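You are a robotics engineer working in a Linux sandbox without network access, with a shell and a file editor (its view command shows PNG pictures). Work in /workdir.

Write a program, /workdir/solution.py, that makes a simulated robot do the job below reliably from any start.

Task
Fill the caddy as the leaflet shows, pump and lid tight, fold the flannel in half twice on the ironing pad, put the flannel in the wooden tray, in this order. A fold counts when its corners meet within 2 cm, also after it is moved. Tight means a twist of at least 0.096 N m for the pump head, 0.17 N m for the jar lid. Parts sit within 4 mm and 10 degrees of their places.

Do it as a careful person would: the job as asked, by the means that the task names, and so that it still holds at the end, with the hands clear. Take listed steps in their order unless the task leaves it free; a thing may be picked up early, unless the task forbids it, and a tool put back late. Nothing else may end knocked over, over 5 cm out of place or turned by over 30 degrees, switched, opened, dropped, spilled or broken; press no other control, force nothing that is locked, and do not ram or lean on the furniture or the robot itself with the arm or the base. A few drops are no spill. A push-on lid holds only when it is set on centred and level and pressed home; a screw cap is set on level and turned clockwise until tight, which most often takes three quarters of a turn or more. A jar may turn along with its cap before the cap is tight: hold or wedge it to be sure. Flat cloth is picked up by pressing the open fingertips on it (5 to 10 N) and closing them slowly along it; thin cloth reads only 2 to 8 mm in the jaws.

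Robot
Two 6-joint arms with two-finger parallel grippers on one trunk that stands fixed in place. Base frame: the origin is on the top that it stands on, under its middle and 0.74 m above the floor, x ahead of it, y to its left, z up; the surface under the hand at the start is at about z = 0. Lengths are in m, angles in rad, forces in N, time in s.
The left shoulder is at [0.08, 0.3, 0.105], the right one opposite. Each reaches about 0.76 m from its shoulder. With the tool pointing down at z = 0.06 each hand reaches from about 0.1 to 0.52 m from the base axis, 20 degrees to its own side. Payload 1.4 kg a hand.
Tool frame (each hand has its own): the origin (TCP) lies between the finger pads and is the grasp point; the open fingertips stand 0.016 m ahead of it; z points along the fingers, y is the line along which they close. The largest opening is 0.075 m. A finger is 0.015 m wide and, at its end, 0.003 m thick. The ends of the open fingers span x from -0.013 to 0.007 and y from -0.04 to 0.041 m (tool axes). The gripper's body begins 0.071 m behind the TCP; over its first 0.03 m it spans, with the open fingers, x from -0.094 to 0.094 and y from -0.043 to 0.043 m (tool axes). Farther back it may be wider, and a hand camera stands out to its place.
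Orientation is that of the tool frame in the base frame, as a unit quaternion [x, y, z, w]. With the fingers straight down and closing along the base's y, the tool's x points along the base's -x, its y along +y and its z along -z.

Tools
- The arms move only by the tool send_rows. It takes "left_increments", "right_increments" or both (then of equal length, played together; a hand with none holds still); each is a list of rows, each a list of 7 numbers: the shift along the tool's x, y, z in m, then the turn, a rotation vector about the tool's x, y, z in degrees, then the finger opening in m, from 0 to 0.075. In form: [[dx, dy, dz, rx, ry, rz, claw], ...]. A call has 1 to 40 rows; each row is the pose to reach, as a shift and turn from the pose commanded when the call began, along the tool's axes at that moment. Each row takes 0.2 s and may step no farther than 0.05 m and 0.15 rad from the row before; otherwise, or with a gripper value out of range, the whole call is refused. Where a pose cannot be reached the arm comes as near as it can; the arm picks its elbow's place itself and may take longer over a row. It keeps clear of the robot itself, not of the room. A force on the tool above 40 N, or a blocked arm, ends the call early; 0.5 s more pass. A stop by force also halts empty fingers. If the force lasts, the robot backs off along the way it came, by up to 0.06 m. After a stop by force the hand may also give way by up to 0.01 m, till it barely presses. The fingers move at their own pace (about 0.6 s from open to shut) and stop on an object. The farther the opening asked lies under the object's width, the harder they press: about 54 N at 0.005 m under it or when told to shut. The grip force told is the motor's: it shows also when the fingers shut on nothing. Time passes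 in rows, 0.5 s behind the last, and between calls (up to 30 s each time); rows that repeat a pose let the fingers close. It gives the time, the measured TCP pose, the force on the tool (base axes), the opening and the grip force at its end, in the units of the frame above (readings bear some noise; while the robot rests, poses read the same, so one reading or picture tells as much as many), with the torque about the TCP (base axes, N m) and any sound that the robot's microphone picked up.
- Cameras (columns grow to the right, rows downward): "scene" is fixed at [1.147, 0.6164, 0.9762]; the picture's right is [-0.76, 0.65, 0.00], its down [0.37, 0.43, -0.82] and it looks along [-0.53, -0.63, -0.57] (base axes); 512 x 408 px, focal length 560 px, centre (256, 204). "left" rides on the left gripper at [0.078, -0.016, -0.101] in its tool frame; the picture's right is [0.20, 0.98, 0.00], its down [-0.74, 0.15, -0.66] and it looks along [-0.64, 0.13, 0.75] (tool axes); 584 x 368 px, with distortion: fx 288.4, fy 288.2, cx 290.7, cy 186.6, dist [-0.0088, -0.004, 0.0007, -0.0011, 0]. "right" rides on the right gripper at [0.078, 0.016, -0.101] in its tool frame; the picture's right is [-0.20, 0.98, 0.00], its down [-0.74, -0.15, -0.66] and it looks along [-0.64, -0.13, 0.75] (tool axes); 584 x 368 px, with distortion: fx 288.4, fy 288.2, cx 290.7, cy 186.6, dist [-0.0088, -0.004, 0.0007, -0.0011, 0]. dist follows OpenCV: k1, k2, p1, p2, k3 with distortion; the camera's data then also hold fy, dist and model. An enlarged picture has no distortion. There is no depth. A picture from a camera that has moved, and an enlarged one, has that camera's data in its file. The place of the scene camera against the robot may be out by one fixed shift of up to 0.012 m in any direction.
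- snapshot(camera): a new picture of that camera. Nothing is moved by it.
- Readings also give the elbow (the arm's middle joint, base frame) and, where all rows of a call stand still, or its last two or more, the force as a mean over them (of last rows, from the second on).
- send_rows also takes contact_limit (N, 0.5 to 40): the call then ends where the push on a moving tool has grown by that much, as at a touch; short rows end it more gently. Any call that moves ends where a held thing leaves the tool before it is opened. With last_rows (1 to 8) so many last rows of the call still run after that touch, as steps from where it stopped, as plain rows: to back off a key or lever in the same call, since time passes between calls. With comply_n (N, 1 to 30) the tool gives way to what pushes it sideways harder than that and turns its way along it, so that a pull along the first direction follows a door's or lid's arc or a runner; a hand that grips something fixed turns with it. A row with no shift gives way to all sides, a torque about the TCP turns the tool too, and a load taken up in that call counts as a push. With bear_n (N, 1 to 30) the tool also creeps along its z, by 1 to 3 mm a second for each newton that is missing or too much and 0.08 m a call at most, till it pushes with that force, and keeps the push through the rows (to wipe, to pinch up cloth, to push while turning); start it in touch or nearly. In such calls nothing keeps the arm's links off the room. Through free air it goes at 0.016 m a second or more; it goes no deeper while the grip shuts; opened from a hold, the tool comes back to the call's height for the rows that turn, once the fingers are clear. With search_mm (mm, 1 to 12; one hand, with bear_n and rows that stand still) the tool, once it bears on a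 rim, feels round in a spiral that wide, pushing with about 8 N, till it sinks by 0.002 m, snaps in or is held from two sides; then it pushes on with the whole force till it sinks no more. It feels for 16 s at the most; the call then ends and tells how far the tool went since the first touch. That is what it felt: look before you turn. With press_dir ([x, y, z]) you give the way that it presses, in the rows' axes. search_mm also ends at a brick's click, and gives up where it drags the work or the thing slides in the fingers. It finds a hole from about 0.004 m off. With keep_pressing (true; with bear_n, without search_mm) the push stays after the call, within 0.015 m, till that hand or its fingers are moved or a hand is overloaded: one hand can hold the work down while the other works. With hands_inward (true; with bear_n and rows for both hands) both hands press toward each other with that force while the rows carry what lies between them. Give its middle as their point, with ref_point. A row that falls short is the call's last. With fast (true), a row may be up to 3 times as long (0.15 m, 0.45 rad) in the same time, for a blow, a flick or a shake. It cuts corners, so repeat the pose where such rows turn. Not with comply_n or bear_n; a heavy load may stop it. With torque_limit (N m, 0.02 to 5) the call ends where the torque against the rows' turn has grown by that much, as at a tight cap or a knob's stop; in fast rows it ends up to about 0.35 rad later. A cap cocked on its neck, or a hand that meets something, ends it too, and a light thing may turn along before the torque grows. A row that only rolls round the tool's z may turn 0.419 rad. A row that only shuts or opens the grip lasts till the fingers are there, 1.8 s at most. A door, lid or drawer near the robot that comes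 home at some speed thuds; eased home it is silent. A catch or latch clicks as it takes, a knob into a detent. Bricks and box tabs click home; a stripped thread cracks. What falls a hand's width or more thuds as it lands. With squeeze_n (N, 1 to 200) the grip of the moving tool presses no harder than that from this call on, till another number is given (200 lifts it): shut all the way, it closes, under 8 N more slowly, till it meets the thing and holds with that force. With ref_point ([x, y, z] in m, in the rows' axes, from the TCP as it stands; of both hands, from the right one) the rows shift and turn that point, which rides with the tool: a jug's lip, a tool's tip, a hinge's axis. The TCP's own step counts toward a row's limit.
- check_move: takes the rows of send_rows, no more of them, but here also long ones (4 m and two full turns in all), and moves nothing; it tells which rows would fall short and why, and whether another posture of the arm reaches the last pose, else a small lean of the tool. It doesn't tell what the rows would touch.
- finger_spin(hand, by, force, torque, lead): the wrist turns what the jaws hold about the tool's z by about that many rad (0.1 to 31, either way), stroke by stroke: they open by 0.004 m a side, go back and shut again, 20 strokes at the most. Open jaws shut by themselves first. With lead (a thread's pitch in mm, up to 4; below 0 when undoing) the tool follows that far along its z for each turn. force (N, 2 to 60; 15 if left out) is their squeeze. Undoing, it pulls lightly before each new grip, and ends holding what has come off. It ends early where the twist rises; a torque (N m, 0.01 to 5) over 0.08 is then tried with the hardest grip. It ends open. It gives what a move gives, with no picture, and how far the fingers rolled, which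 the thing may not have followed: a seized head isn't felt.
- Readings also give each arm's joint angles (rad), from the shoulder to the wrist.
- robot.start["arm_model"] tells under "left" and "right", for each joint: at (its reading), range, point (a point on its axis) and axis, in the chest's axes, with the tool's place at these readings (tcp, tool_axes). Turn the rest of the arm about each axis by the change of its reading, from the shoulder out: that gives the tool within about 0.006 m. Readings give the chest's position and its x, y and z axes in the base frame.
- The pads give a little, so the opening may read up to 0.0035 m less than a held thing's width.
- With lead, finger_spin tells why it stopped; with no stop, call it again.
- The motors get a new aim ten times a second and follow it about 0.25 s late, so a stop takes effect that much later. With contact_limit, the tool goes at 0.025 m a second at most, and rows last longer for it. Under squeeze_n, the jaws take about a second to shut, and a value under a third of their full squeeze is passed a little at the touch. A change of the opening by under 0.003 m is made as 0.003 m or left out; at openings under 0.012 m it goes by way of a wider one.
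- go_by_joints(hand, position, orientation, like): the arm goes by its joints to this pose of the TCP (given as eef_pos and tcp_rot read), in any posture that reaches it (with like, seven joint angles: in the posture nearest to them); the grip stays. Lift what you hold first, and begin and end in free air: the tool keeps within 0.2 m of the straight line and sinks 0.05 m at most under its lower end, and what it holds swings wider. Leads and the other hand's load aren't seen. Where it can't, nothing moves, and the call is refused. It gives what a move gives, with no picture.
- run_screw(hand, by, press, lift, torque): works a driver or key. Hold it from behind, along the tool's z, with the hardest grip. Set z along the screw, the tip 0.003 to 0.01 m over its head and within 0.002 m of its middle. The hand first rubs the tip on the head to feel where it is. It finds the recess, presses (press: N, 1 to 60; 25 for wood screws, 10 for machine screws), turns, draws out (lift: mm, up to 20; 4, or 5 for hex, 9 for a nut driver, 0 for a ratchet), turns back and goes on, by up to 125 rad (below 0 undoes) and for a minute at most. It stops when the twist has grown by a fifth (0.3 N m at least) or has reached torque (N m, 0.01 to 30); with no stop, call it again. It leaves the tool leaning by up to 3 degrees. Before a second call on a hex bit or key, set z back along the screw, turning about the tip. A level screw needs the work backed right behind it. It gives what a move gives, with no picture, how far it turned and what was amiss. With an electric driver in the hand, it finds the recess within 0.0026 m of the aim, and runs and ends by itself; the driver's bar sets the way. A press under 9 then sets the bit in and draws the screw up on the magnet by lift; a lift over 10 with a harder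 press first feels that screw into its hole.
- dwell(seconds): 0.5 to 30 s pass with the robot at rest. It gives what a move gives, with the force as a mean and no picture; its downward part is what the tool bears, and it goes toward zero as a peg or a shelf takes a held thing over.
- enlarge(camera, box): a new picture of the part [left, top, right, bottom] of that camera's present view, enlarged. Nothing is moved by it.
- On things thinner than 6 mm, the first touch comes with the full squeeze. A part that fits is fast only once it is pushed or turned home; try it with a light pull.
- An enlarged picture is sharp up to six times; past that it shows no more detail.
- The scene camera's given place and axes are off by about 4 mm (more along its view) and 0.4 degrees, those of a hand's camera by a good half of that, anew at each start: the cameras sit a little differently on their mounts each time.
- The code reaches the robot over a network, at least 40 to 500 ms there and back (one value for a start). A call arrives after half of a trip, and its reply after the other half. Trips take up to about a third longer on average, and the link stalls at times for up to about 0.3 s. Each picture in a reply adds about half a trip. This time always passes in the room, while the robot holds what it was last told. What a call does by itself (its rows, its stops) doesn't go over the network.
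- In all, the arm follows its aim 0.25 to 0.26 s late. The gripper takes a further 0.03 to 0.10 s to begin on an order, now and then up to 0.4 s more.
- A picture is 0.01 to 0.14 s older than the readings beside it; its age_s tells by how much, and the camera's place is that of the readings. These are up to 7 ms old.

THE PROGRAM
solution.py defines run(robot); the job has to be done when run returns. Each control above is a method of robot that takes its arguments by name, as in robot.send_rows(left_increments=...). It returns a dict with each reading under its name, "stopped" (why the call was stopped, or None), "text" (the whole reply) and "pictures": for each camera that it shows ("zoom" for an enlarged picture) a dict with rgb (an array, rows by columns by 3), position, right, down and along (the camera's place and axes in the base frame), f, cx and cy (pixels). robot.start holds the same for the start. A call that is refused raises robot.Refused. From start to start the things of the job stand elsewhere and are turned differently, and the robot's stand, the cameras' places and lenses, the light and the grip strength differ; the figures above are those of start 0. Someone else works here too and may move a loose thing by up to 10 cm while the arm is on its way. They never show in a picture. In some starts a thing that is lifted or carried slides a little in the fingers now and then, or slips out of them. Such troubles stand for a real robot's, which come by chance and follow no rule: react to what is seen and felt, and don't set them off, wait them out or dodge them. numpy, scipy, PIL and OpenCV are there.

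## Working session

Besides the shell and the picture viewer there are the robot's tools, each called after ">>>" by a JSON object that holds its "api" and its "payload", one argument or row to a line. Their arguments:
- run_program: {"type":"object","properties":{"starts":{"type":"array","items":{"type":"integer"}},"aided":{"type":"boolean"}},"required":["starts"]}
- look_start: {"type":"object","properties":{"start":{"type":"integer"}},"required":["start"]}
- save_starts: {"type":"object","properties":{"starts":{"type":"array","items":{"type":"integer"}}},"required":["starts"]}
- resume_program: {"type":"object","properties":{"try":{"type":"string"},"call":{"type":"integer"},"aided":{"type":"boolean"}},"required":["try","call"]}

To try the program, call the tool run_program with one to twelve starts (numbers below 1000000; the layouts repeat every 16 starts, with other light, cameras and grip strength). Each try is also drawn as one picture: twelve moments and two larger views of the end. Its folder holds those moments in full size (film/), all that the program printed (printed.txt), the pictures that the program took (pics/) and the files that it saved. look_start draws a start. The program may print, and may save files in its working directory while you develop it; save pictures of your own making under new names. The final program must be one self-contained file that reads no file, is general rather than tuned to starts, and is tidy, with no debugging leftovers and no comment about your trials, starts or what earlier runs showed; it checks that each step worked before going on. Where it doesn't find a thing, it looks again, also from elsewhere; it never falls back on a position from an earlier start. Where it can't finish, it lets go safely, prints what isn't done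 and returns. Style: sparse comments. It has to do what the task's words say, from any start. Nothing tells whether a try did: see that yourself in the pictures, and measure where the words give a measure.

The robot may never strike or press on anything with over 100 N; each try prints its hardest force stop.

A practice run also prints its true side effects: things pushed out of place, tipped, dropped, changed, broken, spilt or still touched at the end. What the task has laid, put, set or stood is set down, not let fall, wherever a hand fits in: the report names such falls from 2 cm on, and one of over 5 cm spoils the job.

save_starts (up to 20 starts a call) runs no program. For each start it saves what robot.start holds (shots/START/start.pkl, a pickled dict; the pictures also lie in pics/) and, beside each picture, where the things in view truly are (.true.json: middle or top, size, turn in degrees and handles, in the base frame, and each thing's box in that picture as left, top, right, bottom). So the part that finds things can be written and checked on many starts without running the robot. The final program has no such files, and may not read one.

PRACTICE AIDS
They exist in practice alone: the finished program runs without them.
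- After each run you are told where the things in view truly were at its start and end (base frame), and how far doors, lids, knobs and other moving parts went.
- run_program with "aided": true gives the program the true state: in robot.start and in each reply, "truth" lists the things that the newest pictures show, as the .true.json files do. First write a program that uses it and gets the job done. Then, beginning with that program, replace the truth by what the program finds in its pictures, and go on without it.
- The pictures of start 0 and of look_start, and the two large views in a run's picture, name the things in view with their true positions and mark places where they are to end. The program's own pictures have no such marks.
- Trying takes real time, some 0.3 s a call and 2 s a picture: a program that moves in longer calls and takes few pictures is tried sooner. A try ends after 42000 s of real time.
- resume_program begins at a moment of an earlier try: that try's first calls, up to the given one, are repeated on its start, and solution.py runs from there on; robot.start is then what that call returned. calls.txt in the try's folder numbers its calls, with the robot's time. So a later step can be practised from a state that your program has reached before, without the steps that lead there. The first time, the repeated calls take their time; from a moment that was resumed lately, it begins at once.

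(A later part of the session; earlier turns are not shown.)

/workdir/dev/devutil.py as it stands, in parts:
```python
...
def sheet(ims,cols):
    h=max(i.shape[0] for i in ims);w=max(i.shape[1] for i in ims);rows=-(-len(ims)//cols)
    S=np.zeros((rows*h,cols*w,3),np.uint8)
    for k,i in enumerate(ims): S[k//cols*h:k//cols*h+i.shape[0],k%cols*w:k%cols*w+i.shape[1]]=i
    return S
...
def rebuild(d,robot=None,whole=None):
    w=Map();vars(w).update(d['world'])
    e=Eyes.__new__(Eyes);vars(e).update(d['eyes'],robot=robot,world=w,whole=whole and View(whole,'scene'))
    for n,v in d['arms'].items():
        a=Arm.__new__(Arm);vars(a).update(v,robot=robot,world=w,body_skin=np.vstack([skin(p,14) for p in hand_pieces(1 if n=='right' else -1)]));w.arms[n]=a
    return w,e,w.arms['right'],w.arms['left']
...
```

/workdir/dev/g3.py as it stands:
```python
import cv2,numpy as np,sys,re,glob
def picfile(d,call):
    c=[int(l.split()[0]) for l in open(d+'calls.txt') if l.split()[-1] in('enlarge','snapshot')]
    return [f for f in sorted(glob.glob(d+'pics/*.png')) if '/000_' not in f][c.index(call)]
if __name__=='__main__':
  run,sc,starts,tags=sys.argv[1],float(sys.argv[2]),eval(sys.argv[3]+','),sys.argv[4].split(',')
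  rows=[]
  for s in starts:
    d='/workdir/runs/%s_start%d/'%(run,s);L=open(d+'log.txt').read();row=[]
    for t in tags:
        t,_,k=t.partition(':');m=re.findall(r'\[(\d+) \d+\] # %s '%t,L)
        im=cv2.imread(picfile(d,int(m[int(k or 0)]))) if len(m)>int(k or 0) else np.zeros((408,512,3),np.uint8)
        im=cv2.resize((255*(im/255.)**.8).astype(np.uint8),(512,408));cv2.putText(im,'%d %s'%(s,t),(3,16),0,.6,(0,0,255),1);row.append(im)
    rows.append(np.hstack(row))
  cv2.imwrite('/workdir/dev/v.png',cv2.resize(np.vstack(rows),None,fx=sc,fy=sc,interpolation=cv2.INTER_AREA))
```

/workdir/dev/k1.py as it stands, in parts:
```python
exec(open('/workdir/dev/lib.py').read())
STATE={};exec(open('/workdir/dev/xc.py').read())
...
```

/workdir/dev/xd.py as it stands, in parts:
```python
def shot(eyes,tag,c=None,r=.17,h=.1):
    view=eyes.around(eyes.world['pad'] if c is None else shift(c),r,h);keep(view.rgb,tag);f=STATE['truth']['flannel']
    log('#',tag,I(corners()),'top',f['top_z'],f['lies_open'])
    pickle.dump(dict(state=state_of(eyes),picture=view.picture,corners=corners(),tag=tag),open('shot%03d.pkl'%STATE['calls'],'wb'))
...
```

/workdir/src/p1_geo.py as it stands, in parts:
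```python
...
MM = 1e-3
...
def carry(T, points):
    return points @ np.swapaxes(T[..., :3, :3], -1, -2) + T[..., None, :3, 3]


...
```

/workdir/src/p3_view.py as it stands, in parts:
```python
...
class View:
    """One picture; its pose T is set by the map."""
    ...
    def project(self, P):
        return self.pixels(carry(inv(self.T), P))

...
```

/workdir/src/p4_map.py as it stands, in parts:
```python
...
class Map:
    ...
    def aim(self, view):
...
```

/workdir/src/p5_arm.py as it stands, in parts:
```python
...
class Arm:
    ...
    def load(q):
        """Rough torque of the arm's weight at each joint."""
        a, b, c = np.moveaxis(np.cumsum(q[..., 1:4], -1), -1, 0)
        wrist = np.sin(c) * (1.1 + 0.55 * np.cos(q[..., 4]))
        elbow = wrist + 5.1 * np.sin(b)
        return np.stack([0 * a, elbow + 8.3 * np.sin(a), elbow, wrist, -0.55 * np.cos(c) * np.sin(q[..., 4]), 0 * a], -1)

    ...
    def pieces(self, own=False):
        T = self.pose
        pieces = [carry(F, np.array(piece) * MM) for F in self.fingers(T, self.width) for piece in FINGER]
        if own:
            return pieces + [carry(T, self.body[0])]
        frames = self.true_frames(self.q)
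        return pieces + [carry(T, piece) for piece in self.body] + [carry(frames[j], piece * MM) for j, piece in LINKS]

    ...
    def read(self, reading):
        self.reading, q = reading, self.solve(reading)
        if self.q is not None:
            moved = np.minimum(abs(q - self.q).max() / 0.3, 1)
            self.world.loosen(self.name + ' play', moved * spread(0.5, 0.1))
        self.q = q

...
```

```bash
cd /workdir; for s in 0 1 2 3 4 5 6 7 8 9 10 11; do echo "== $s"; grep -E "@ (gap|held|FOLD|EDGE|CARRY|STOP|JUMP|tips)" runs/027_start$s/log.txt | cut -d'@' -f2- | cut -c1-150 | tr '\n' '|'; echo; done; python dev/g3.py 027 0.62 0,2,4,6,8,11 pinched,laid,fold1,fold2,tray
```

```text
== 0
 gap 7| held [[41,36],[31,-36]] span 207 chord 279 pull 46| tips [[-1,0,0],[0,0,0]] [39, 40]| FOLD1 [4,3,204] [[4,2,-6],[9,17,-17]]| EDGE held [56,37]| FOLD2 [[8,-8,25],[3,-7,31],[-9,-2,35],[-2,17,49]] 26| CARRY 0.06 22 change [[-1,-2],[1,-1],[2,2],[-1,1]] z [8,13,15,29] 29|
== 1
 gap 11| held [[41,40],[32,-33]] span 207 chord 280 pull 70| tips [[0,-1,-1],[1,-1,2]] [39, 41]| FOLD1 [10,3,204] [[0,14,-4],[10,42,-19]]| EDGE held [56,50]| FOLD2 [[1,-3,25],[-4,-7,30],[-3,-2,36],[6,12,55]] 22| CARRY 0.06 22 change [[-6,8],[1,-4],[6,-2],[-1,-2]] z [8,8,16,35] 23|
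== 2
 gap 12| held [[43,37],[32,-32]] span 211 chord 279 pull 45| tips [[0,0,0],[-1,-1,0]] [39, 40]| FOLD1 [4,3,209] [[-1,9,-5],[8,25,-18]]| EDGE held [51,32]| FOLD2 [[7,-9,25],[3,-7,31],[-7,3,31],[-3,13,50]] 24| CARRY 0.06 22 change [[-1,3],[-1,0],[2,-2],[-1,0]] z [8,13,13,28] 21|
== 3
 gap 17| held [[46,49],[32,-8]] span 223 chord 280 pull 70| tips [[11,-1,21],[4,-1,3]] [38, 40]| FOLD1 [10,3,209] [[-223,-117,-1],[11,35,-46]]| EDGE held [36,49]| STOP stopped in row 7 (right hand): the held thing left the tool; the commanded pose is now the| FOLD2 [[-124,-106,25],[120,-117,26],[-11,89,60],[14,134,18]] 277| CARRY 0.06 22 change [[65,180],[-49,20],[4,-35],[-20,-164]] z [20,29,11,20] 216|
== 4
 gap 8| held [[46,37],[36,-38]] span 205 chord 280 pull 43| tips [[-1,1,-1],[1,0,0]] [39, 40]| FOLD1 [4,3,204] [[-10,-9,-15],[-29,8,-18]]| EDGE held [60,51]| FOLD2 [[-3,-33,25],[5,-24,37],[11,12,36],[-13,45,29]] 79| CARRY 0.06 28 change [[-1,51],[7,0],[-2,-23],[-4,-28]] z [9,8,42,17] 51|
== 5
 gap 9| held [[44,32],[31,-45]] span 202 chord 279 pull 56| tips [[0,0,0],[1,0,-1]] [39, 41]| FOLD1 [10,3,204] [[-1,10,-4],[3,26,-19]]| EDGE held [56,34]| FOLD2 [[3,-13,25],[0,-13,31],[-5,6,35],[1,20,51]] 33| CARRY 0.06 28 change [[3,3],[2,-2],[0,-4],[-5,2]] z [8,22,30,36] 38|
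== 6
 gap 13| held [[41,32],[31,-36]] span 210 chord 278 pull 65| tips [[0,0,0],[0,0,-1]] [39, 41]| FOLD1 [4,3,209] [[4,6,-6],[9,20,-17]]| EDGE held [58,52]| FOLD2 [[6,-4,25],[0,-6,30],[-7,0,33],[1,9,44]] 15| CARRY 0.06 28 change [[-2,1],[0,-2],[4,-2],[-2,4]] z [8,13,15,28] 20|
== 7
 gap 10| held [[45,37],[34,-34]] span 209 chord 280 pull 70| tips [[0,0,0],[0,-1,1]] [39, 40]| FOLD1 [10,3,209] [[-6,12,-5],[2,29,-18]]| EDGE held [55,34]| FOLD2 [[2,-10,25],[1,-9,31],[-1,1,34],[-2,17,55]] 28| CARRY 0.06 28 change [[2,5],[3,-5],[-3,2],[-2,-2]] z [8,11,19,32] 31|
== 8
 gap 5| held [[41,43],[31,-29]] span 208 chord 279 pull 35| tips [[0,0,0],[0,0,0]] [39, 40]| FOLD1 [4,3,204] [[0,0,-6],[-13,21,-18]]| EDGE held [48,34]| FOLD2 [[4,-7,25],[2,-3,30],[7,-5,36],[-12,15,52]] 27| CARRY 0.06 34 change [[0,5],[3,-6],[-6,4],[3,-4]] z [8,13,17,25] 24|
== 9
 gap 10| held [[40,42],[32,-31]] span 206 chord 279 pull 52| tips [[0,0,0],[0,0,0]] [40, 40]| FOLD1 [10,3,204] [[2,12,-4],[18,26,-10]]| EDGE held [56,51]| FOLD2 [[3,-5,25],[-1,-9,30],[-8,1,35],[6,13,50]] 23| JUMP 1.1| STOP',arms[0].reply['stopped'][:90]);return False|
== 10
 gap 15| held [[40,35],[33,-35]] span 211 chord 280 pull 47| tips [[0,1,0],[1,-2,5]] [39, 42]| FOLD1 [4,3,209] [[7,-2,-5],[-9,17,-20]]| EDGE held [57,35]| FOLD2 [[9,-12,25],[2,-8,29],[-1,-4,35],[-10,24,44]] 40| CARRY 0.06 34 change [[8,2],[-1,2],[-4,2],[-3,-6]] z [8,28,32,28] 41|
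== 11
 gap 8| held [[44,38],[33,-33]] span 208 chord 279 pull 42| tips [[1,0,0],[-1,0,2]] [39, 41]| FOLD1 [10,3,209] [[-5,15,-4],[13,29,-11]]| EDGE held [47,48]| FOLD2 [[3,-4,25],[-2,-4,30],[-5,-4,36],[3,11,53]] 17| CARRY 0.06 34 change [[-31,-13],[-29,-18],[110,20],[-51,11]] z [8,13,17,22] 154|
```

View /workdir/dev/v.png

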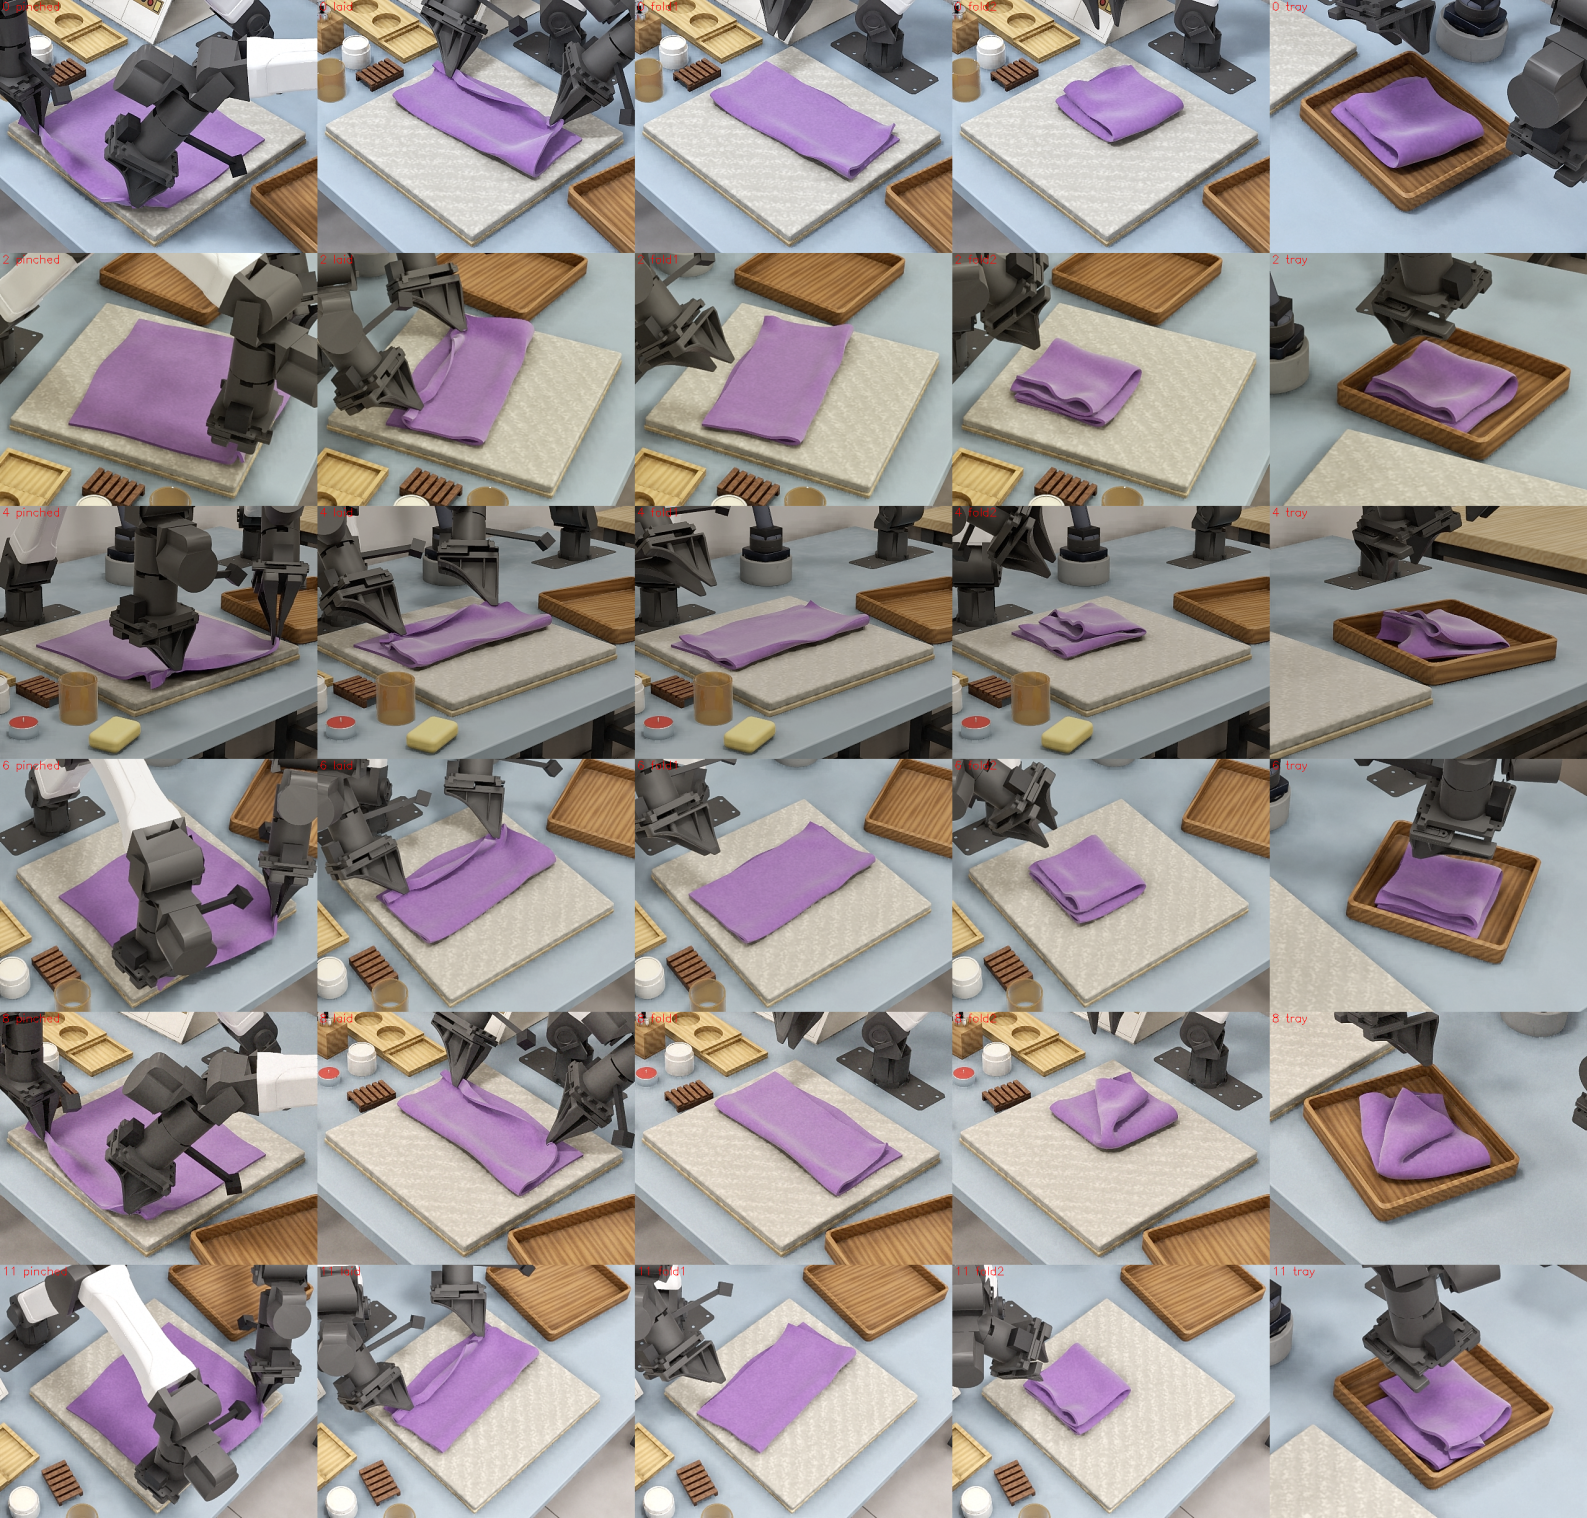

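```bash
cd /workdir; for s in 3 4; do sed -n '/CKPT 7/,/FOLD1/p' runs/027_start$s/log.txt | grep -v look# | sed 's/ M\[[^]]*\]//g; s/.press_dir.: \[[^]]*\]//' | cut -c1-190; done; python dev/g3.py 027 0.7 3,4,5 left,both,pinched,laid,fold1
```

```text
[7 11] CKPT 7 survey
[8 19]    send_rows 21 {} l p[ 402.4 -105.6   79.1] F[0.1 0.3 0.8] w67.0 g0  
[11 23]    send_rows 8 {} l p[ 397.8 -122.8   46.1] F[ 0.7 -0.2  1. ] w67.0 g0  
[12 24]    send_rows 1 {} l p[ 397.6 -123.    44.8] F[-1.4  2.1  1. ] w67.0 g0  
[13 25]    send_rows 1 {} l p[ 397.4 -122.8   43.9] F[ 2.2 -0.3  4.4] w67.0 g0  
[14 27]    send_rows 8 {'bear_n': 6, , 'squeeze_n': 40} l p[ 397.7 -123.7   43.8] F[0.6 1.6 6.1] w67.0 g0  
[15 28]    send_rows 9 {'bear_n': 6, } l p[ 386.2 -143.5   52.6] F[-1.2  3.6  8.7] w25.7 g0  left hand out of reach, approached as far as the arm can: row 5 (row 5: the arm can't take that p
[15 28] @ NIP left at [-2,4,9] drift [-11,-20,9] w 25.7
[16 28] # left [[431,-381,26],[412,-103,26],[140,-104,25],[147,-386,25]] top 0.028 1.0
[17 30]    send_rows 8 {} r p[ 370.6 -310.3  136.5] F[-1.4  0.2 -0.7] w57.0 g0  right hand out of reach, approached as far as the arm can: row 5 (row 5: the arm would meet the other arm; sho
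[20 32]    send_rows 16 {} r p[ 371.7 -310.4  135.6] F[-2.   0.8  0.5] w57.0 g0  right hand out of reach, approached as far as the arm can: row 2 (row 2: the arm would meet the other arm; sh
[21 33]    send_rows 6 {} r p[ 371.6 -310.4  135.7] F[-2.4  0.6 -0.9] w57.0 g0  right hand out of reach, approached as far as the arm can: row 1 (row 1: the arm would meet the other arm; sho
[22 34]    send_rows 6 {} r p[ 371.6 -310.4  135.7] F[-0.1  0.2 -0.2] w57.0 g0  right hand out of reach, approached as far as the arm can: row 1 (row 1: the arm would meet the other arm; sho
[23 34]    send_rows 8 {'bear_n': 6, , 'squeeze_n': 40} r p[ 371.6 -310.4  135.7] F[-0.9 -0.2 -0.1] w57.0 g0  right hand out of reach, approached as far as the arm can: row 1 (row 1: the arm
[24 37]    send_rows 8 {'bear_n': 6, } r p[ 343.5 -311.4  131.1] F[ 2.6 -1.3  2. ] w0.0 g35  
[24 37] @ NIP right at [-45,32,96] drift [-28,-1,-4] w 0.0
[25 38]    send_rows 2 {} r p[ 343.5 -312.3  130.7] F[1.6 0.2 0.9] w56.7 g0  
[26 39]    send_rows 2 {} r p[ 343.6 -313.5  156.1] F[-1.1  0.6 -0.8] w56.7 g0  
[27 41]    send_rows 19 {} r p[ 366.6 -323.1  121.6] F[-1.2 -0.1 -0.3] w56.7 g0  right hand out of reach, approached as far as the arm can: row 7 (row 7: the arm would meet the other arm; sh
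[28 42]    send_rows 6 {} r p[ 366.7 -323.2  121.6] F[-0.2  0.   1.3] w56.7 g0  right hand out of reach, approached as far as the arm can: row 1 (row 1: the arm would meet the other arm; sho
[29 43]    send_rows 6 {} r p[ 366.7 -323.2  121.6] F[-0.4 -0.7  0.4] w56.7 g0  right hand out of reach, approached as far as the arm can: row 1 (row 1: the arm would meet the other arm; sho
[30 44]    send_rows 8 {'bear_n': 6, , 'squeeze_n': 40} r p[ 367.5 -323.1  120.2] F[ 0.2  0.3 -0.5] w56.7 g0  right hand out of reach, approached as far as the arm can: row 1 (row 1: the arm
[31 46]    send_rows 8 {'bear_n': 6, } r p[ 338.4 -323.9  117.6] F[0.3 0.  0.5] w0.0 g0  
[31 46] @ NIP right at [-49,19,81] drift [-29,-1,-2] w 0.0
[32 47]    send_rows 2 {} r p[ 337.9 -324.   117.5] F[0.3 1.2 0.8] w57.0 g0  
[33 48]    send_rows 2 {} r p[ 338.1 -323.8  141.6] F[-2.   0.3 -1.9] w57.0 g0  
[34 50]    send_rows 18 {} r p[ 364.1 -329.7  112.7] F[-0.3  0.7  0.2] w57.0 g0  right hand out of reach, approached as far as the arm can: row 7 (row 7: the arm would meet the other arm; sh
[35 51]    send_rows 5 {} r p[ 364.1 -329.7  112.7] F[ 0.2  0.6 -0.6] w57.0 g0  right hand out of reach, approached as far as the arm can: row 1 (row 1: the arm would meet the other arm; sho
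[36 52]    send_rows 5 {} r p[ 364.1 -329.7  112.7] F[ 0.5  0.1 -0.3] w57.0 g0  right hand out of reach, approached as far as the arm can: row 1 (row 1: the arm would meet the other arm; sho
[37 53]    send_rows 8 {'bear_n': 6, , 'squeeze_n': 40} r p[ 365.1 -329.9  112.2] F[0.1 0.7 0.8] w57.0 g0  right hand out of reach, approached as far as the arm can: row 1 (row 1: the arm wo
[38 55]    send_rows 8 {'bear_n': 6, } r p[ 336.4 -330.6  109.5] F[1. 0. 0.] w0.0 g42  
[38 55] @ NIP right at [-52,13,73] drift [-29,-1,-2] w 0.0
[39 56]    send_rows 2 {} r p[ 336.4 -330.5  109.5] F[ 0.6 -0.2  0.3] w57.0 g0  
[40 57]    send_rows 2 {} r p[ 335.5 -330.1  132.8] F[-3.   0.5 -2.7] w57.0 g0  
[41 57] # both [[431,-381,26],[412,-104,26],[140,-105,25],[147,-387,25]] top 0.028 1.0
[42 59]    send_rows 2 {} l p[ 381.2 -148.7   44.4] F[-5.9  7.4  1. ] w3.7 g27 r p[ 333.5 -330.5  144.6] F[2.5 0.  0.3] w57.0 g0  
[42 59] @ gap 17
[43 61]    send_rows 7 {} l p[ 437.2 -134.6   43.7] F[-6.1  4.7  0.6] w3.4 g35 r p[ 402.4 -332.6  160.7] F[-2.3  0.7 -2.2] w57.0 g0  
[44 62]    send_rows 2 {} l p[ 452.2 -129.8   49.8] F[-8.5  7.3 -2.7] w3.4 g35 r p[ 402.5 -332.4  159. ] F[-0.9 -0.2  0.6] w57.0 g0  
[45 62] # pinched [[430,-380,25],[470,-108,15],[216,-57,19],[160,-331,25]] top 0.04 1.0
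[45 62] @ held [[46,49],[32,-8]] span 223 chord 280 pull 70
[46 63]    send_rows 3 {} l p[ 438.7 -121.3   56.2] F[ 3.5 -4.3  1.2] w3.4 g34 r p[ 386.3 -329.3  172.8] F[ 2.5 -0.7  1.1] w57.0 g0  
[47 68]    send_rows 22 {} l p[ 236.5 -115.3   58.9] F[ 2.1 -4.9  0.3] w3.1 g32 r p[ 214.1 -317.1   74. ] F[ 1.7  0.9 -0.7] w57.0 g0  right hand out of reach, approached as far as the arm ca
[48 69]    send_rows 2 {} l p[ 233.2 -114.9   56. ] F[ 1.3 -1.5  2. ] w3.1 g32 r p[ 214.1 -317.1   74. ] F[-0.2  0.5  1. ] w57.0 g0  right hand out of reach, approached as far as the arm can
[49 70]    send_rows 2 {} l p[ 231.5 -114.    54.1] F[ 1.  -1.8  1. ] w3.1 g32 r p[ 214.1 -317.1   74. ] F[ 0.6 -0.2 -0.1] w57.0 g0  right hand out of reach, approached as far as the arm can
[50 70] # laid [[405,-261,26],[225,-122,63],[217,-56,19],[163,-331,25]] top 0.063 0.61
[50 70] @ tips [[11,-1,21],[4,-1,3]] [38, 40]
[51 71]    send_rows 3 {} l p[ 233.3 -113.5   54.6] F[-0.4 -0.1 -0.9] w30.1 g0 r p[ 213.9 -316.2   73. ] F[-0.2 -0.3  0.6] w30.1 g0  
[52 72]    send_rows 7 {} r p[ 213.8 -316.2   73. ] F[ 0.2 -0.1  0.9] w30.1 g0  right hand out of reach, approached as far as the arm can: row 1 (row 1: the arm would meet the robot's body; 
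[53 74]    send_rows 7 {} l p[222.  -94.2 120.2] F[ 0.2  0.7 -2. ] w30.1 g0  
[54 80]    send_rows 27 {} l p[258.2 286.7 134.6] F[-1.3  0.3 -0.8] w30.1 g0  
[55 80] # fold1 [[405,-261,26],[198,-88,66],[216,-56,20],[163,-331,25]] top 0.066 0.62
[55 80] CKPT 55 
[55 80] @ FOLD1 [10,3,209] [[-223,-117,-1],[11,35,-46]]
[74 110] CKPT 74 
[75 112]    send_rows 5 {} r p[ 320.2 -271.    95.5] F[ 1.7 -0.6  2.7] w70.1 g0  
[78 117]    send_rows 6 {} r p[ 319.7 -270.7   64.7] F[-0.2  0.3  0.8] w70.1 g0  
[79 118]    send_rows 1 {} r p[ 319.  -270.    61.9] F[-3.6  1.8 -0.1] w70.1 g0  
[80 119]    send_rows 1 {} r p[ 318.9 -269.5   61.8] F[-0.5 -0.2 -0.3] w70.1 g0  
[81 121]    send_rows 8 {'bear_n': 8, , 'squeeze_n': 40} r p[ 320.3 -268.5   54.8] F[ 3.3 -0.2  7.9] w69.8 g0  
[82 124]    send_rows 10 {'bear_n': 8, } r p[ 312.  -243.    45.7] F[ 2.5 -2.7  8.2] w10.5 g30  
[82 124] @ NIP right at [1,1,-2] drift [-8,25,-9] w 10.5
[83 124] # pinch3 [[376,-239,42],[208,-111,60],[217,-60,18],[181,-332,25]] top 0.06 0.48
[84 126]    send_rows 3 {} r p[ 308.8 -240.    61.7] F[ 0.6  0.1 -0.7] w9.9 g32  
[85 131]    send_rows 22 {} r p[165.1  48.6 186.3] F[-1.3 -1.6 -1.7] w9.6 g30  
[86 131] # hung [[229,65,147],[111,90,15],[137,6,22],[58,71,42]] top 0.189 0.17
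[86 131] @ hung [[-69,33,42],[94,-19,147],[-13,37,15],[-11,-51,22]]
[87 135]    send_rows 16 {} r p[182.3 -10.4  58.4] F[-1.8 -1.5  2.3] w9.3 g29  
[88 135] # down [[239,-14,27],[112,88,11],[142,8,19],[57,93,26]] top 0.088 0.22
[89 137]    send_rows 3 {} r p[183.4 -13.6  54.8] F[-0.9  0.   0.2] w49.3 g0  
[90 139]    send_rows 8 {} r p[186.7 -33.5 132.7] F[ 0.2  1.2 -1.2] w49.3 g0  
[91 139] # tray [[228,-37,29],[112,88,11],[135,7,20],[56,93,20]] top 0.083 0.23
[91 139] @ CARRY 0.06 22 change [[65,180],[-49,20],[4,-35],[-20,-164]] z [20,29,11,20] 216
[7 12] CKPT 7 survey
[8 24]    send_rows 22 {} l p[ 449.7 -113.2   74.8] F[-1.6  0.5 -0.7] w66.9 g0  
[11 27]    send_rows 6 {} l p[ 446.2 -117.6   46.5] F[-4.6  5.8 -2.2] w66.9 g0  
[12 28]    send_rows 1 {} l p[ 442.6 -117.1   49. ] F[ 1.8 -2.8  0.8] w66.9 g0  
[13 29]    send_rows 1 {} l p[ 441.4 -117.1   47.7] F[-3.1  3.2 -2. ] w66.9 g0  
[14 32]    send_rows 8 {'bear_n': 6, , 'squeeze_n': 40} l p[ 442.1 -117.3   44.4] F[ 1.7 -1.2  3.6] w66.9 g0  
[15 34]    send_rows 9 {'bear_n': 6, } l p[ 423.1 -144.2   44.8] F[ 2.9 -3.2  6.1] w3.3 g52  
[15 34] @ NIP left at [-1,0,2] drift [-19,-27,0] w 3.3
[16 34] # left [[462,-386,26],[446,-136,29],[192,-93,25],[178,-374,25]] top 0.041 1.0
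[17 37]    send_rows 8 {} r p[ 438.3 -342.2   81.1] F[-4.9  1.8 -0.9] w57.0 g0  
[20 41]    send_rows 7 {} r p[ 442.8 -341.5   49.9] F[ 0.8 -0.5  0.3] w57.0 g0  
[21 42]    send_rows 1 {} r p[ 441.7 -341.8   45.8] F[ 5.2 -0.9  1. ] w57.0 g0  
[22 43]    send_rows 1 {} r p[ 440.7 -339.1   44.2] F[-3.9  1.4  0.1] w57.0 g0  
[23 46]    send_rows 8 {'bear_n': 6, , 'squeeze_n': 40} r p[ 442.3 -340.1   38.4] F[ 2.8 -0.5  7. ] w57.0 g0  
[24 48]    send_rows 8 {'bear_n': 6, } r p[ 420.4 -338.7   39.2] F[-0.6  0.   6.6] w3.9 g57  
[24 48] @ NIP right at [1,1,-2] drift [-21,2,1] w 3.9
[25 48] # both [[431,-375,25],[445,-136,29],[192,-94,25],[186,-374,25]] top 0.041 0.97
[26 50]    send_rows 2 {} l p[ 423.2 -143.9   45.8] F[-2.6  2.6  0.1] w3.6 g35 r p[ 416.1 -337.4   42.5] F[-3.7  1.2 -0.7] w4.2 g36  
[26 50] @ gap 8
[27 52]    send_rows 5 {} l p[ 456.7 -137.6   49.2] F[ 3.3 -4.   0.4] w3.6 g36 r p[ 456.4 -338.8   50.2] F[-7.   2.5 -0.9] w4.2 g36  
[28 53]    send_rows 1 {} l p[ 465.6 -136.1   48.7] F[ 0.7 -1.   0.1] w3.6 g36 r p[ 459.5 -339.3   54.5] F[-3.5  0.5 -0.9] w4.2 g35  
[29 53] # pinched [[465,-375,27],[486,-132,33],[231,-99,25],[228,-379,25]] top 0.053 0.96
[29 53] @ held [[46,37],[36,-38]] span 205 chord 280 pull 43
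[30 55]    send_rows 3 {} l p[ 449.1 -134.2   64.8] F[ 3.8 -2.8  0.8] w3.6 g35 r p[ 440.7 -336.8   65.1] F[ 6.  -1.4  0.6] w4.2 g36  
[31 60]    send_rows 19 {} l p[ 258.4 -136.6   56.6] F[ 1.9 -2.6  0. ] w3.0 g33 r p[ 256.5 -338.6   48.2] F[1.5 1.4 2. ] w4.2 g35  
[32 61]    send_rows 1 {} l p[ 256.1 -136.    56.4] F[ 0.1 -2.3  1. ] w3.0 g33 r p[ 257.  -339.5   47.5] F[ 1.1  2.1 -0.3] w4.2 g35  
[33 62]    send_rows 1 {} l p[ 256.2 -136.    56.3] F[ 0.3 -2.4  0.3] w3.0 g33 r p[ 257.1 -339.5   48. ] F[-0.4  0.9  0.4] w4.2 g35  
[34 62] # laid [[271,-365,41],[277,-127,40],[231,-99,25],[227,-379,25]] top 0.054 0.55
[34 62] @ tips [[-1,1,-1],[1,0,0]] [39, 40]
[35 64]    send_rows 3 {} l p[ 256.7 -135.1   57.1] F[ 0.5 -1.3 -0.5] w30.0 g0 r p[ 257.8 -340.4   48.9] F[0.7 0.4 0.7] w30.0 g0  
[36 66]    send_rows 7 {} r p[ 236.7 -340.9  114.2] F[ 0.1 -0.1 -1.6] w30.3 g0  
[37 68]    send_rows 7 {} l p[ 241.5 -114.9  121.1] F[ 0.2  0.8 -1.6] w30.0 g0  
[38 74]    send_rows 26 {} l p[247.9 293.8 141.3] F[ 0.9 -0.3 -0.2] w30.0 g0  
[39 74] # fold1 [[237,-371,40],[259,-107,43],[231,-99,25],[227,-379,25]] top 0.043 0.56
[39 74] CKPT 39 
[39 74] @ FOLD1 [4,3,204] [[-10,-9,-15],[-29,8,-18]]
```

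View /workdir/dev/v.png

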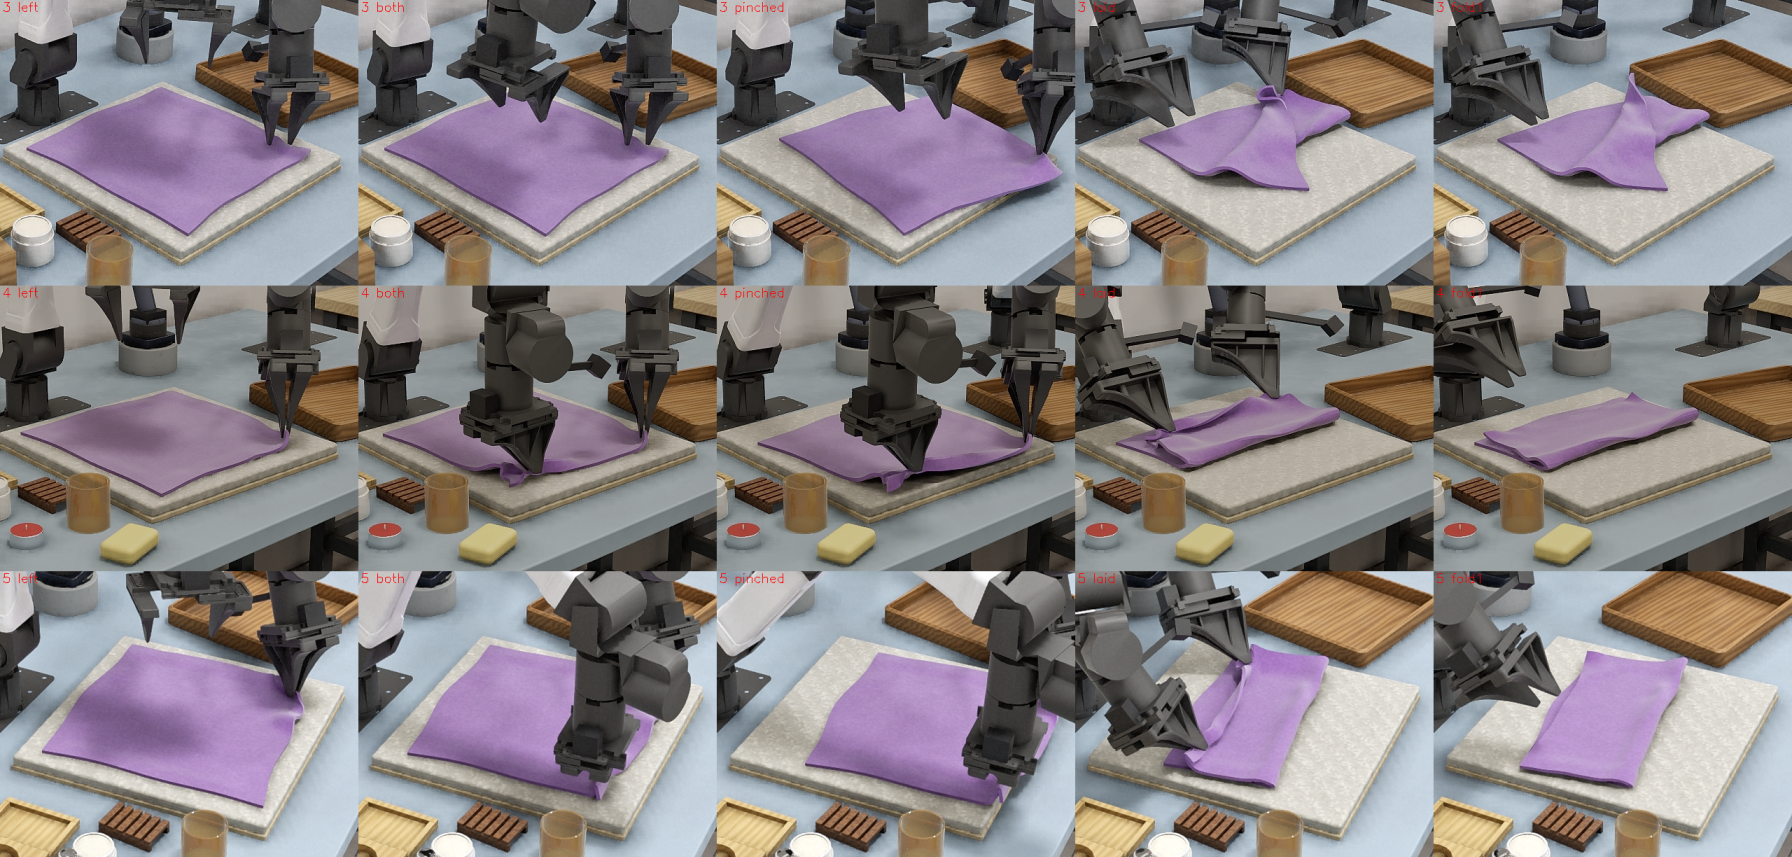

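```bash
cd /workdir; python dev/g3.py 027 0.9 4,8,10 fold1,pinch2,laid2,fold2;  for s in 4 8 10 6; do sed -n '/FOLD1/,/FOLD2/p' runs/027_start$s/log.txt | grep -E "#  |# [a-z]|NIP|tip" | cut -c1-150; done
```

```text
[47 90] @ NIP right at [2,1,-7] drift [1,-24,4] w 5.7
[50 94] # pinch2 [[218,-311,37],[280,-69,66],[258,-49,43],[210,-319,25]] top 0.066 0.52
[55 102] # laid2 [[217,-311,36],[244,-267,68],[215,-235,65],[210,-319,25]] top 0.087 0.33
[55 102] @ tip [1,-1,0] lean 45
[58 108] # fold2 [[218,-311,37],[225,-275,36],[203,-241,29],[210,-319,25]] top 0.062 0.33
[45 78] @ NIP right at [1,-1,-2] drift [0,-25,2] w 12.8
[48 81] # pinch2 [[215,-365,31],[246,-138,71],[230,-117,38],[216,-368,25]] top 0.071 0.49
[52 88] # laid2 [[214,-363,31],[231,-352,70],[210,-314,54],[216,-367,25]] top 0.103 0.28
[52 88] @ tip [-1,-1,0] lean 44
[55 93] # fold2 [[214,-363,30],[219,-365,36],[201,-345,52],[216,-367,25]] top 0.068 0.28
[47 76] @ NIP right at [1,1,-2] drift [0,-26,1] w 8.0
[50 79] # pinch2 [[207,-373,29],[226,-139,56],[218,-143,37],[214,-376,25]] top 0.067 0.46
[54 84] # laid2 [[207,-374,29],[212,-331,69],[202,-318,51],[214,-377,25]] top 0.073 0.28
[54 84] @ tip [0,0,-1] lean 44
[57 89] # fold2 [[207,-374,29],[204,-370,35],[194,-341,44],[214,-377,25]] top 0.057 0.3
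[51 85] @ NIP right at [0,0,-7] drift [2,-29,2] w 8.5
[54 88] # pinch2 [[211,-355,31],[222,-101,53],[237,-100,29],[216,-353,25]] top 0.063 0.48
[59 94] # laid2 [[211,-355,31],[215,-297,83],[227,-281,70],[216,-353,25]] top 0.084 0.28
[59 94] @ tip [-1,0,1] lean 45
[62 99] # fold2 [[211,-355,30],[203,-350,33],[211,-340,44],[216,-353,25]] top 0.061 0.28
```

View /workdir/dev/v.png

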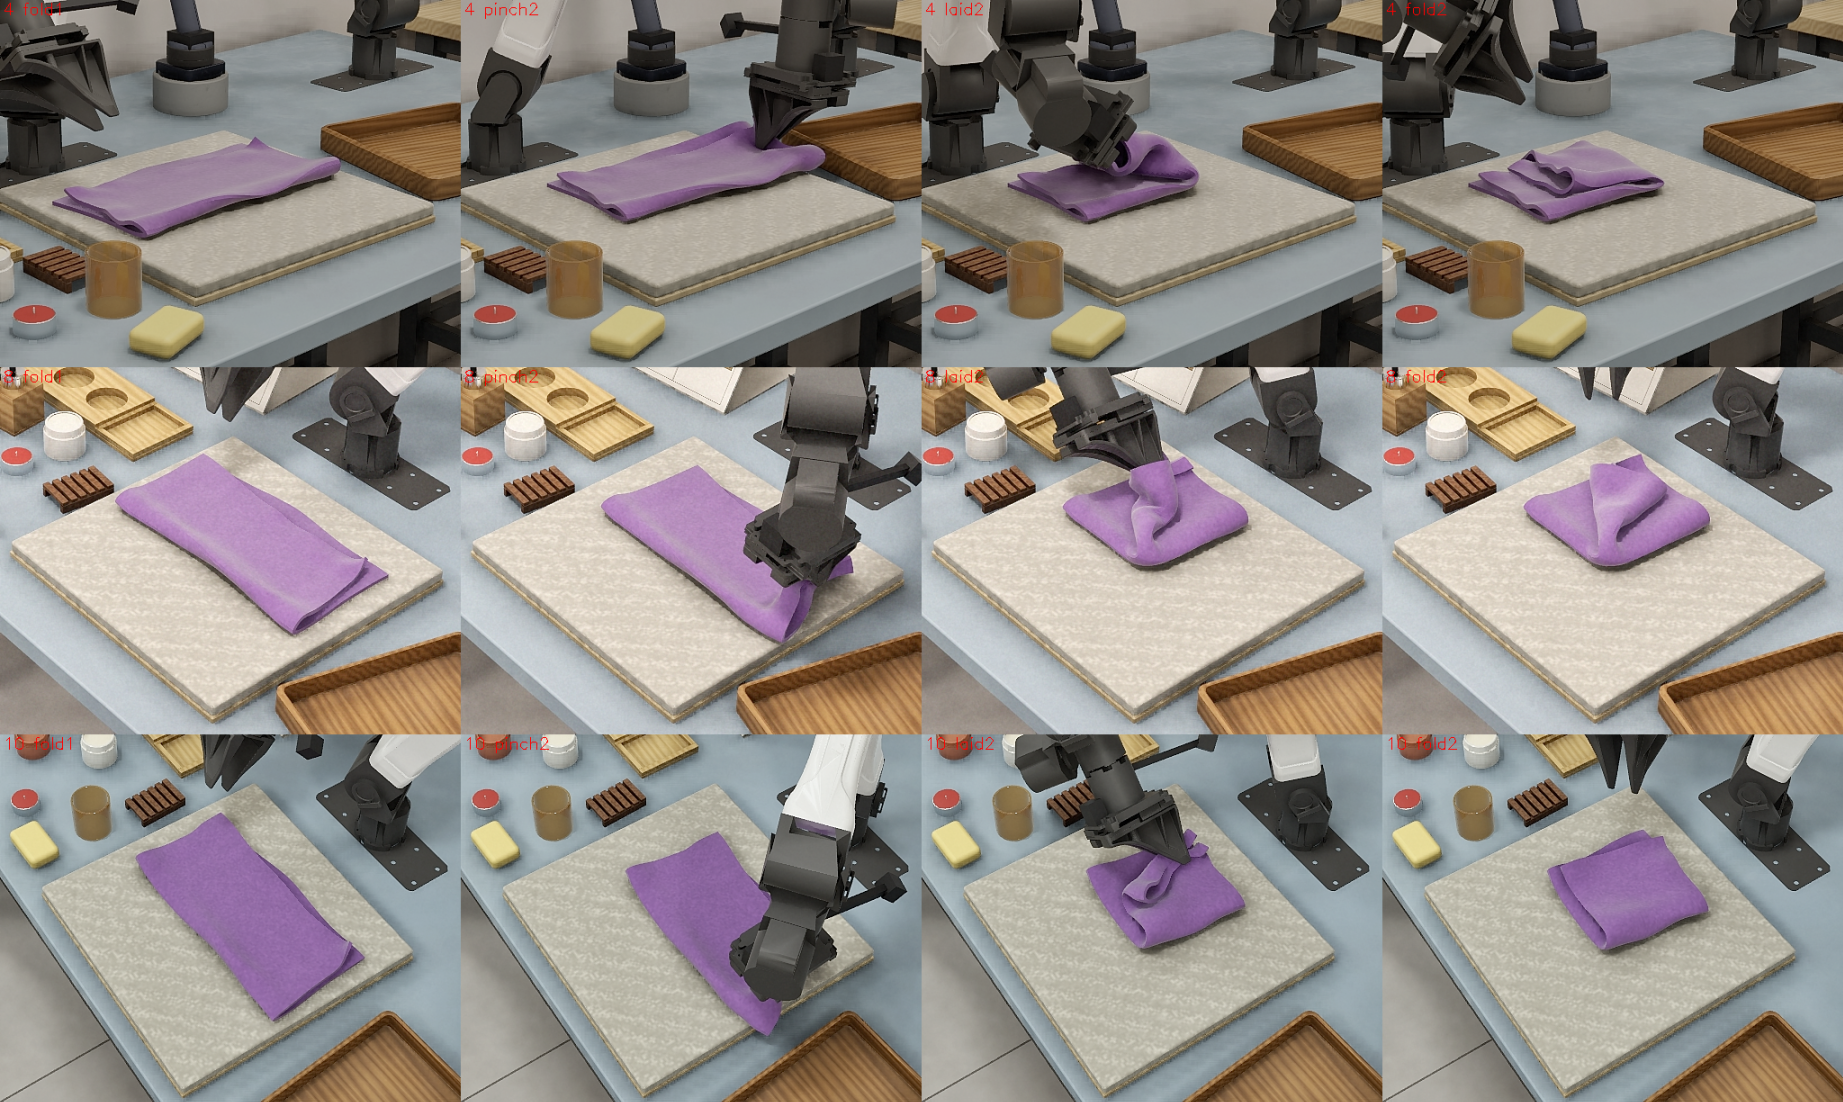

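```bash
cd /workdir; cat dev/lib.py; cat > dev/c1.py <<'E'
exec(open('/workdir/dev/lib.py').read())
import sys
END=np.array([-1,0,16])*MM
def shots(run,s):
    out={}
    for f in sorted(glob.glob('/workdir/runs/%s_start%d/shot[0-9]*.pkl'%(run,s))):
        d=pickle.load(open(f,'rb'));out[d['tag']]=d
    return out
def opened(d):
    w,e,R,L=rebuild(d['state']);v=View(d['picture'],'scene');w.aim(v);return w,e,R,L,v
if __name__=='__main__':
  ims=[]
  for s in eval(sys.argv[2]+','):
    S=shots(sys.argv[1],s)
    for tag in sys.argv[3].split(','):
        w,e,R,L,v=opened(S[tag]);a=L if sys.argv[4]=='L' else R
        c=v.project(carry(a.pose,END[None]))[0];k=3;M=np.array([[k,0,200-k*c[0]],[0,k,230-k*c[1]]],float)
        im=cv2.warpAffine((255*(v.rgb[:,:,::-1]/255.)**.6).astype(np.uint8),M,(400,340),flags=cv2.INTER_CUBIC)
        for p in a.pieces(own=True)[:-1]:
            cv2.polylines(im,[cv2.convexHull((v.project(p)@M[:,:2].T+M[:,2]).astype(np.int32))],True,(0,255,255),1)
        for q in v.project(S[tag]['corners'])@M[:,:2].T+M[:,2]: cv2.circle(im,tuple(q.astype(int)),3,(0,0,255),-1)
        cv2.putText(im,'%d %s'%(s,tag),(3,16),0,.6,(0,0,255),1);ims.append(im)
  cv2.imwrite('/workdir/dev/v.png',sheet(ims,4))
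E
python dev/c1.py 027 4,8,10,9,11,0 pinched,laid L
```

```text
import glob,pickle,json,time,sys,os
exec(''.join(open(f).read() for f in sorted(glob.glob('/workdir/src/p*.py'))))
exec(open('/workdir/dev/devutil.py').read())
```

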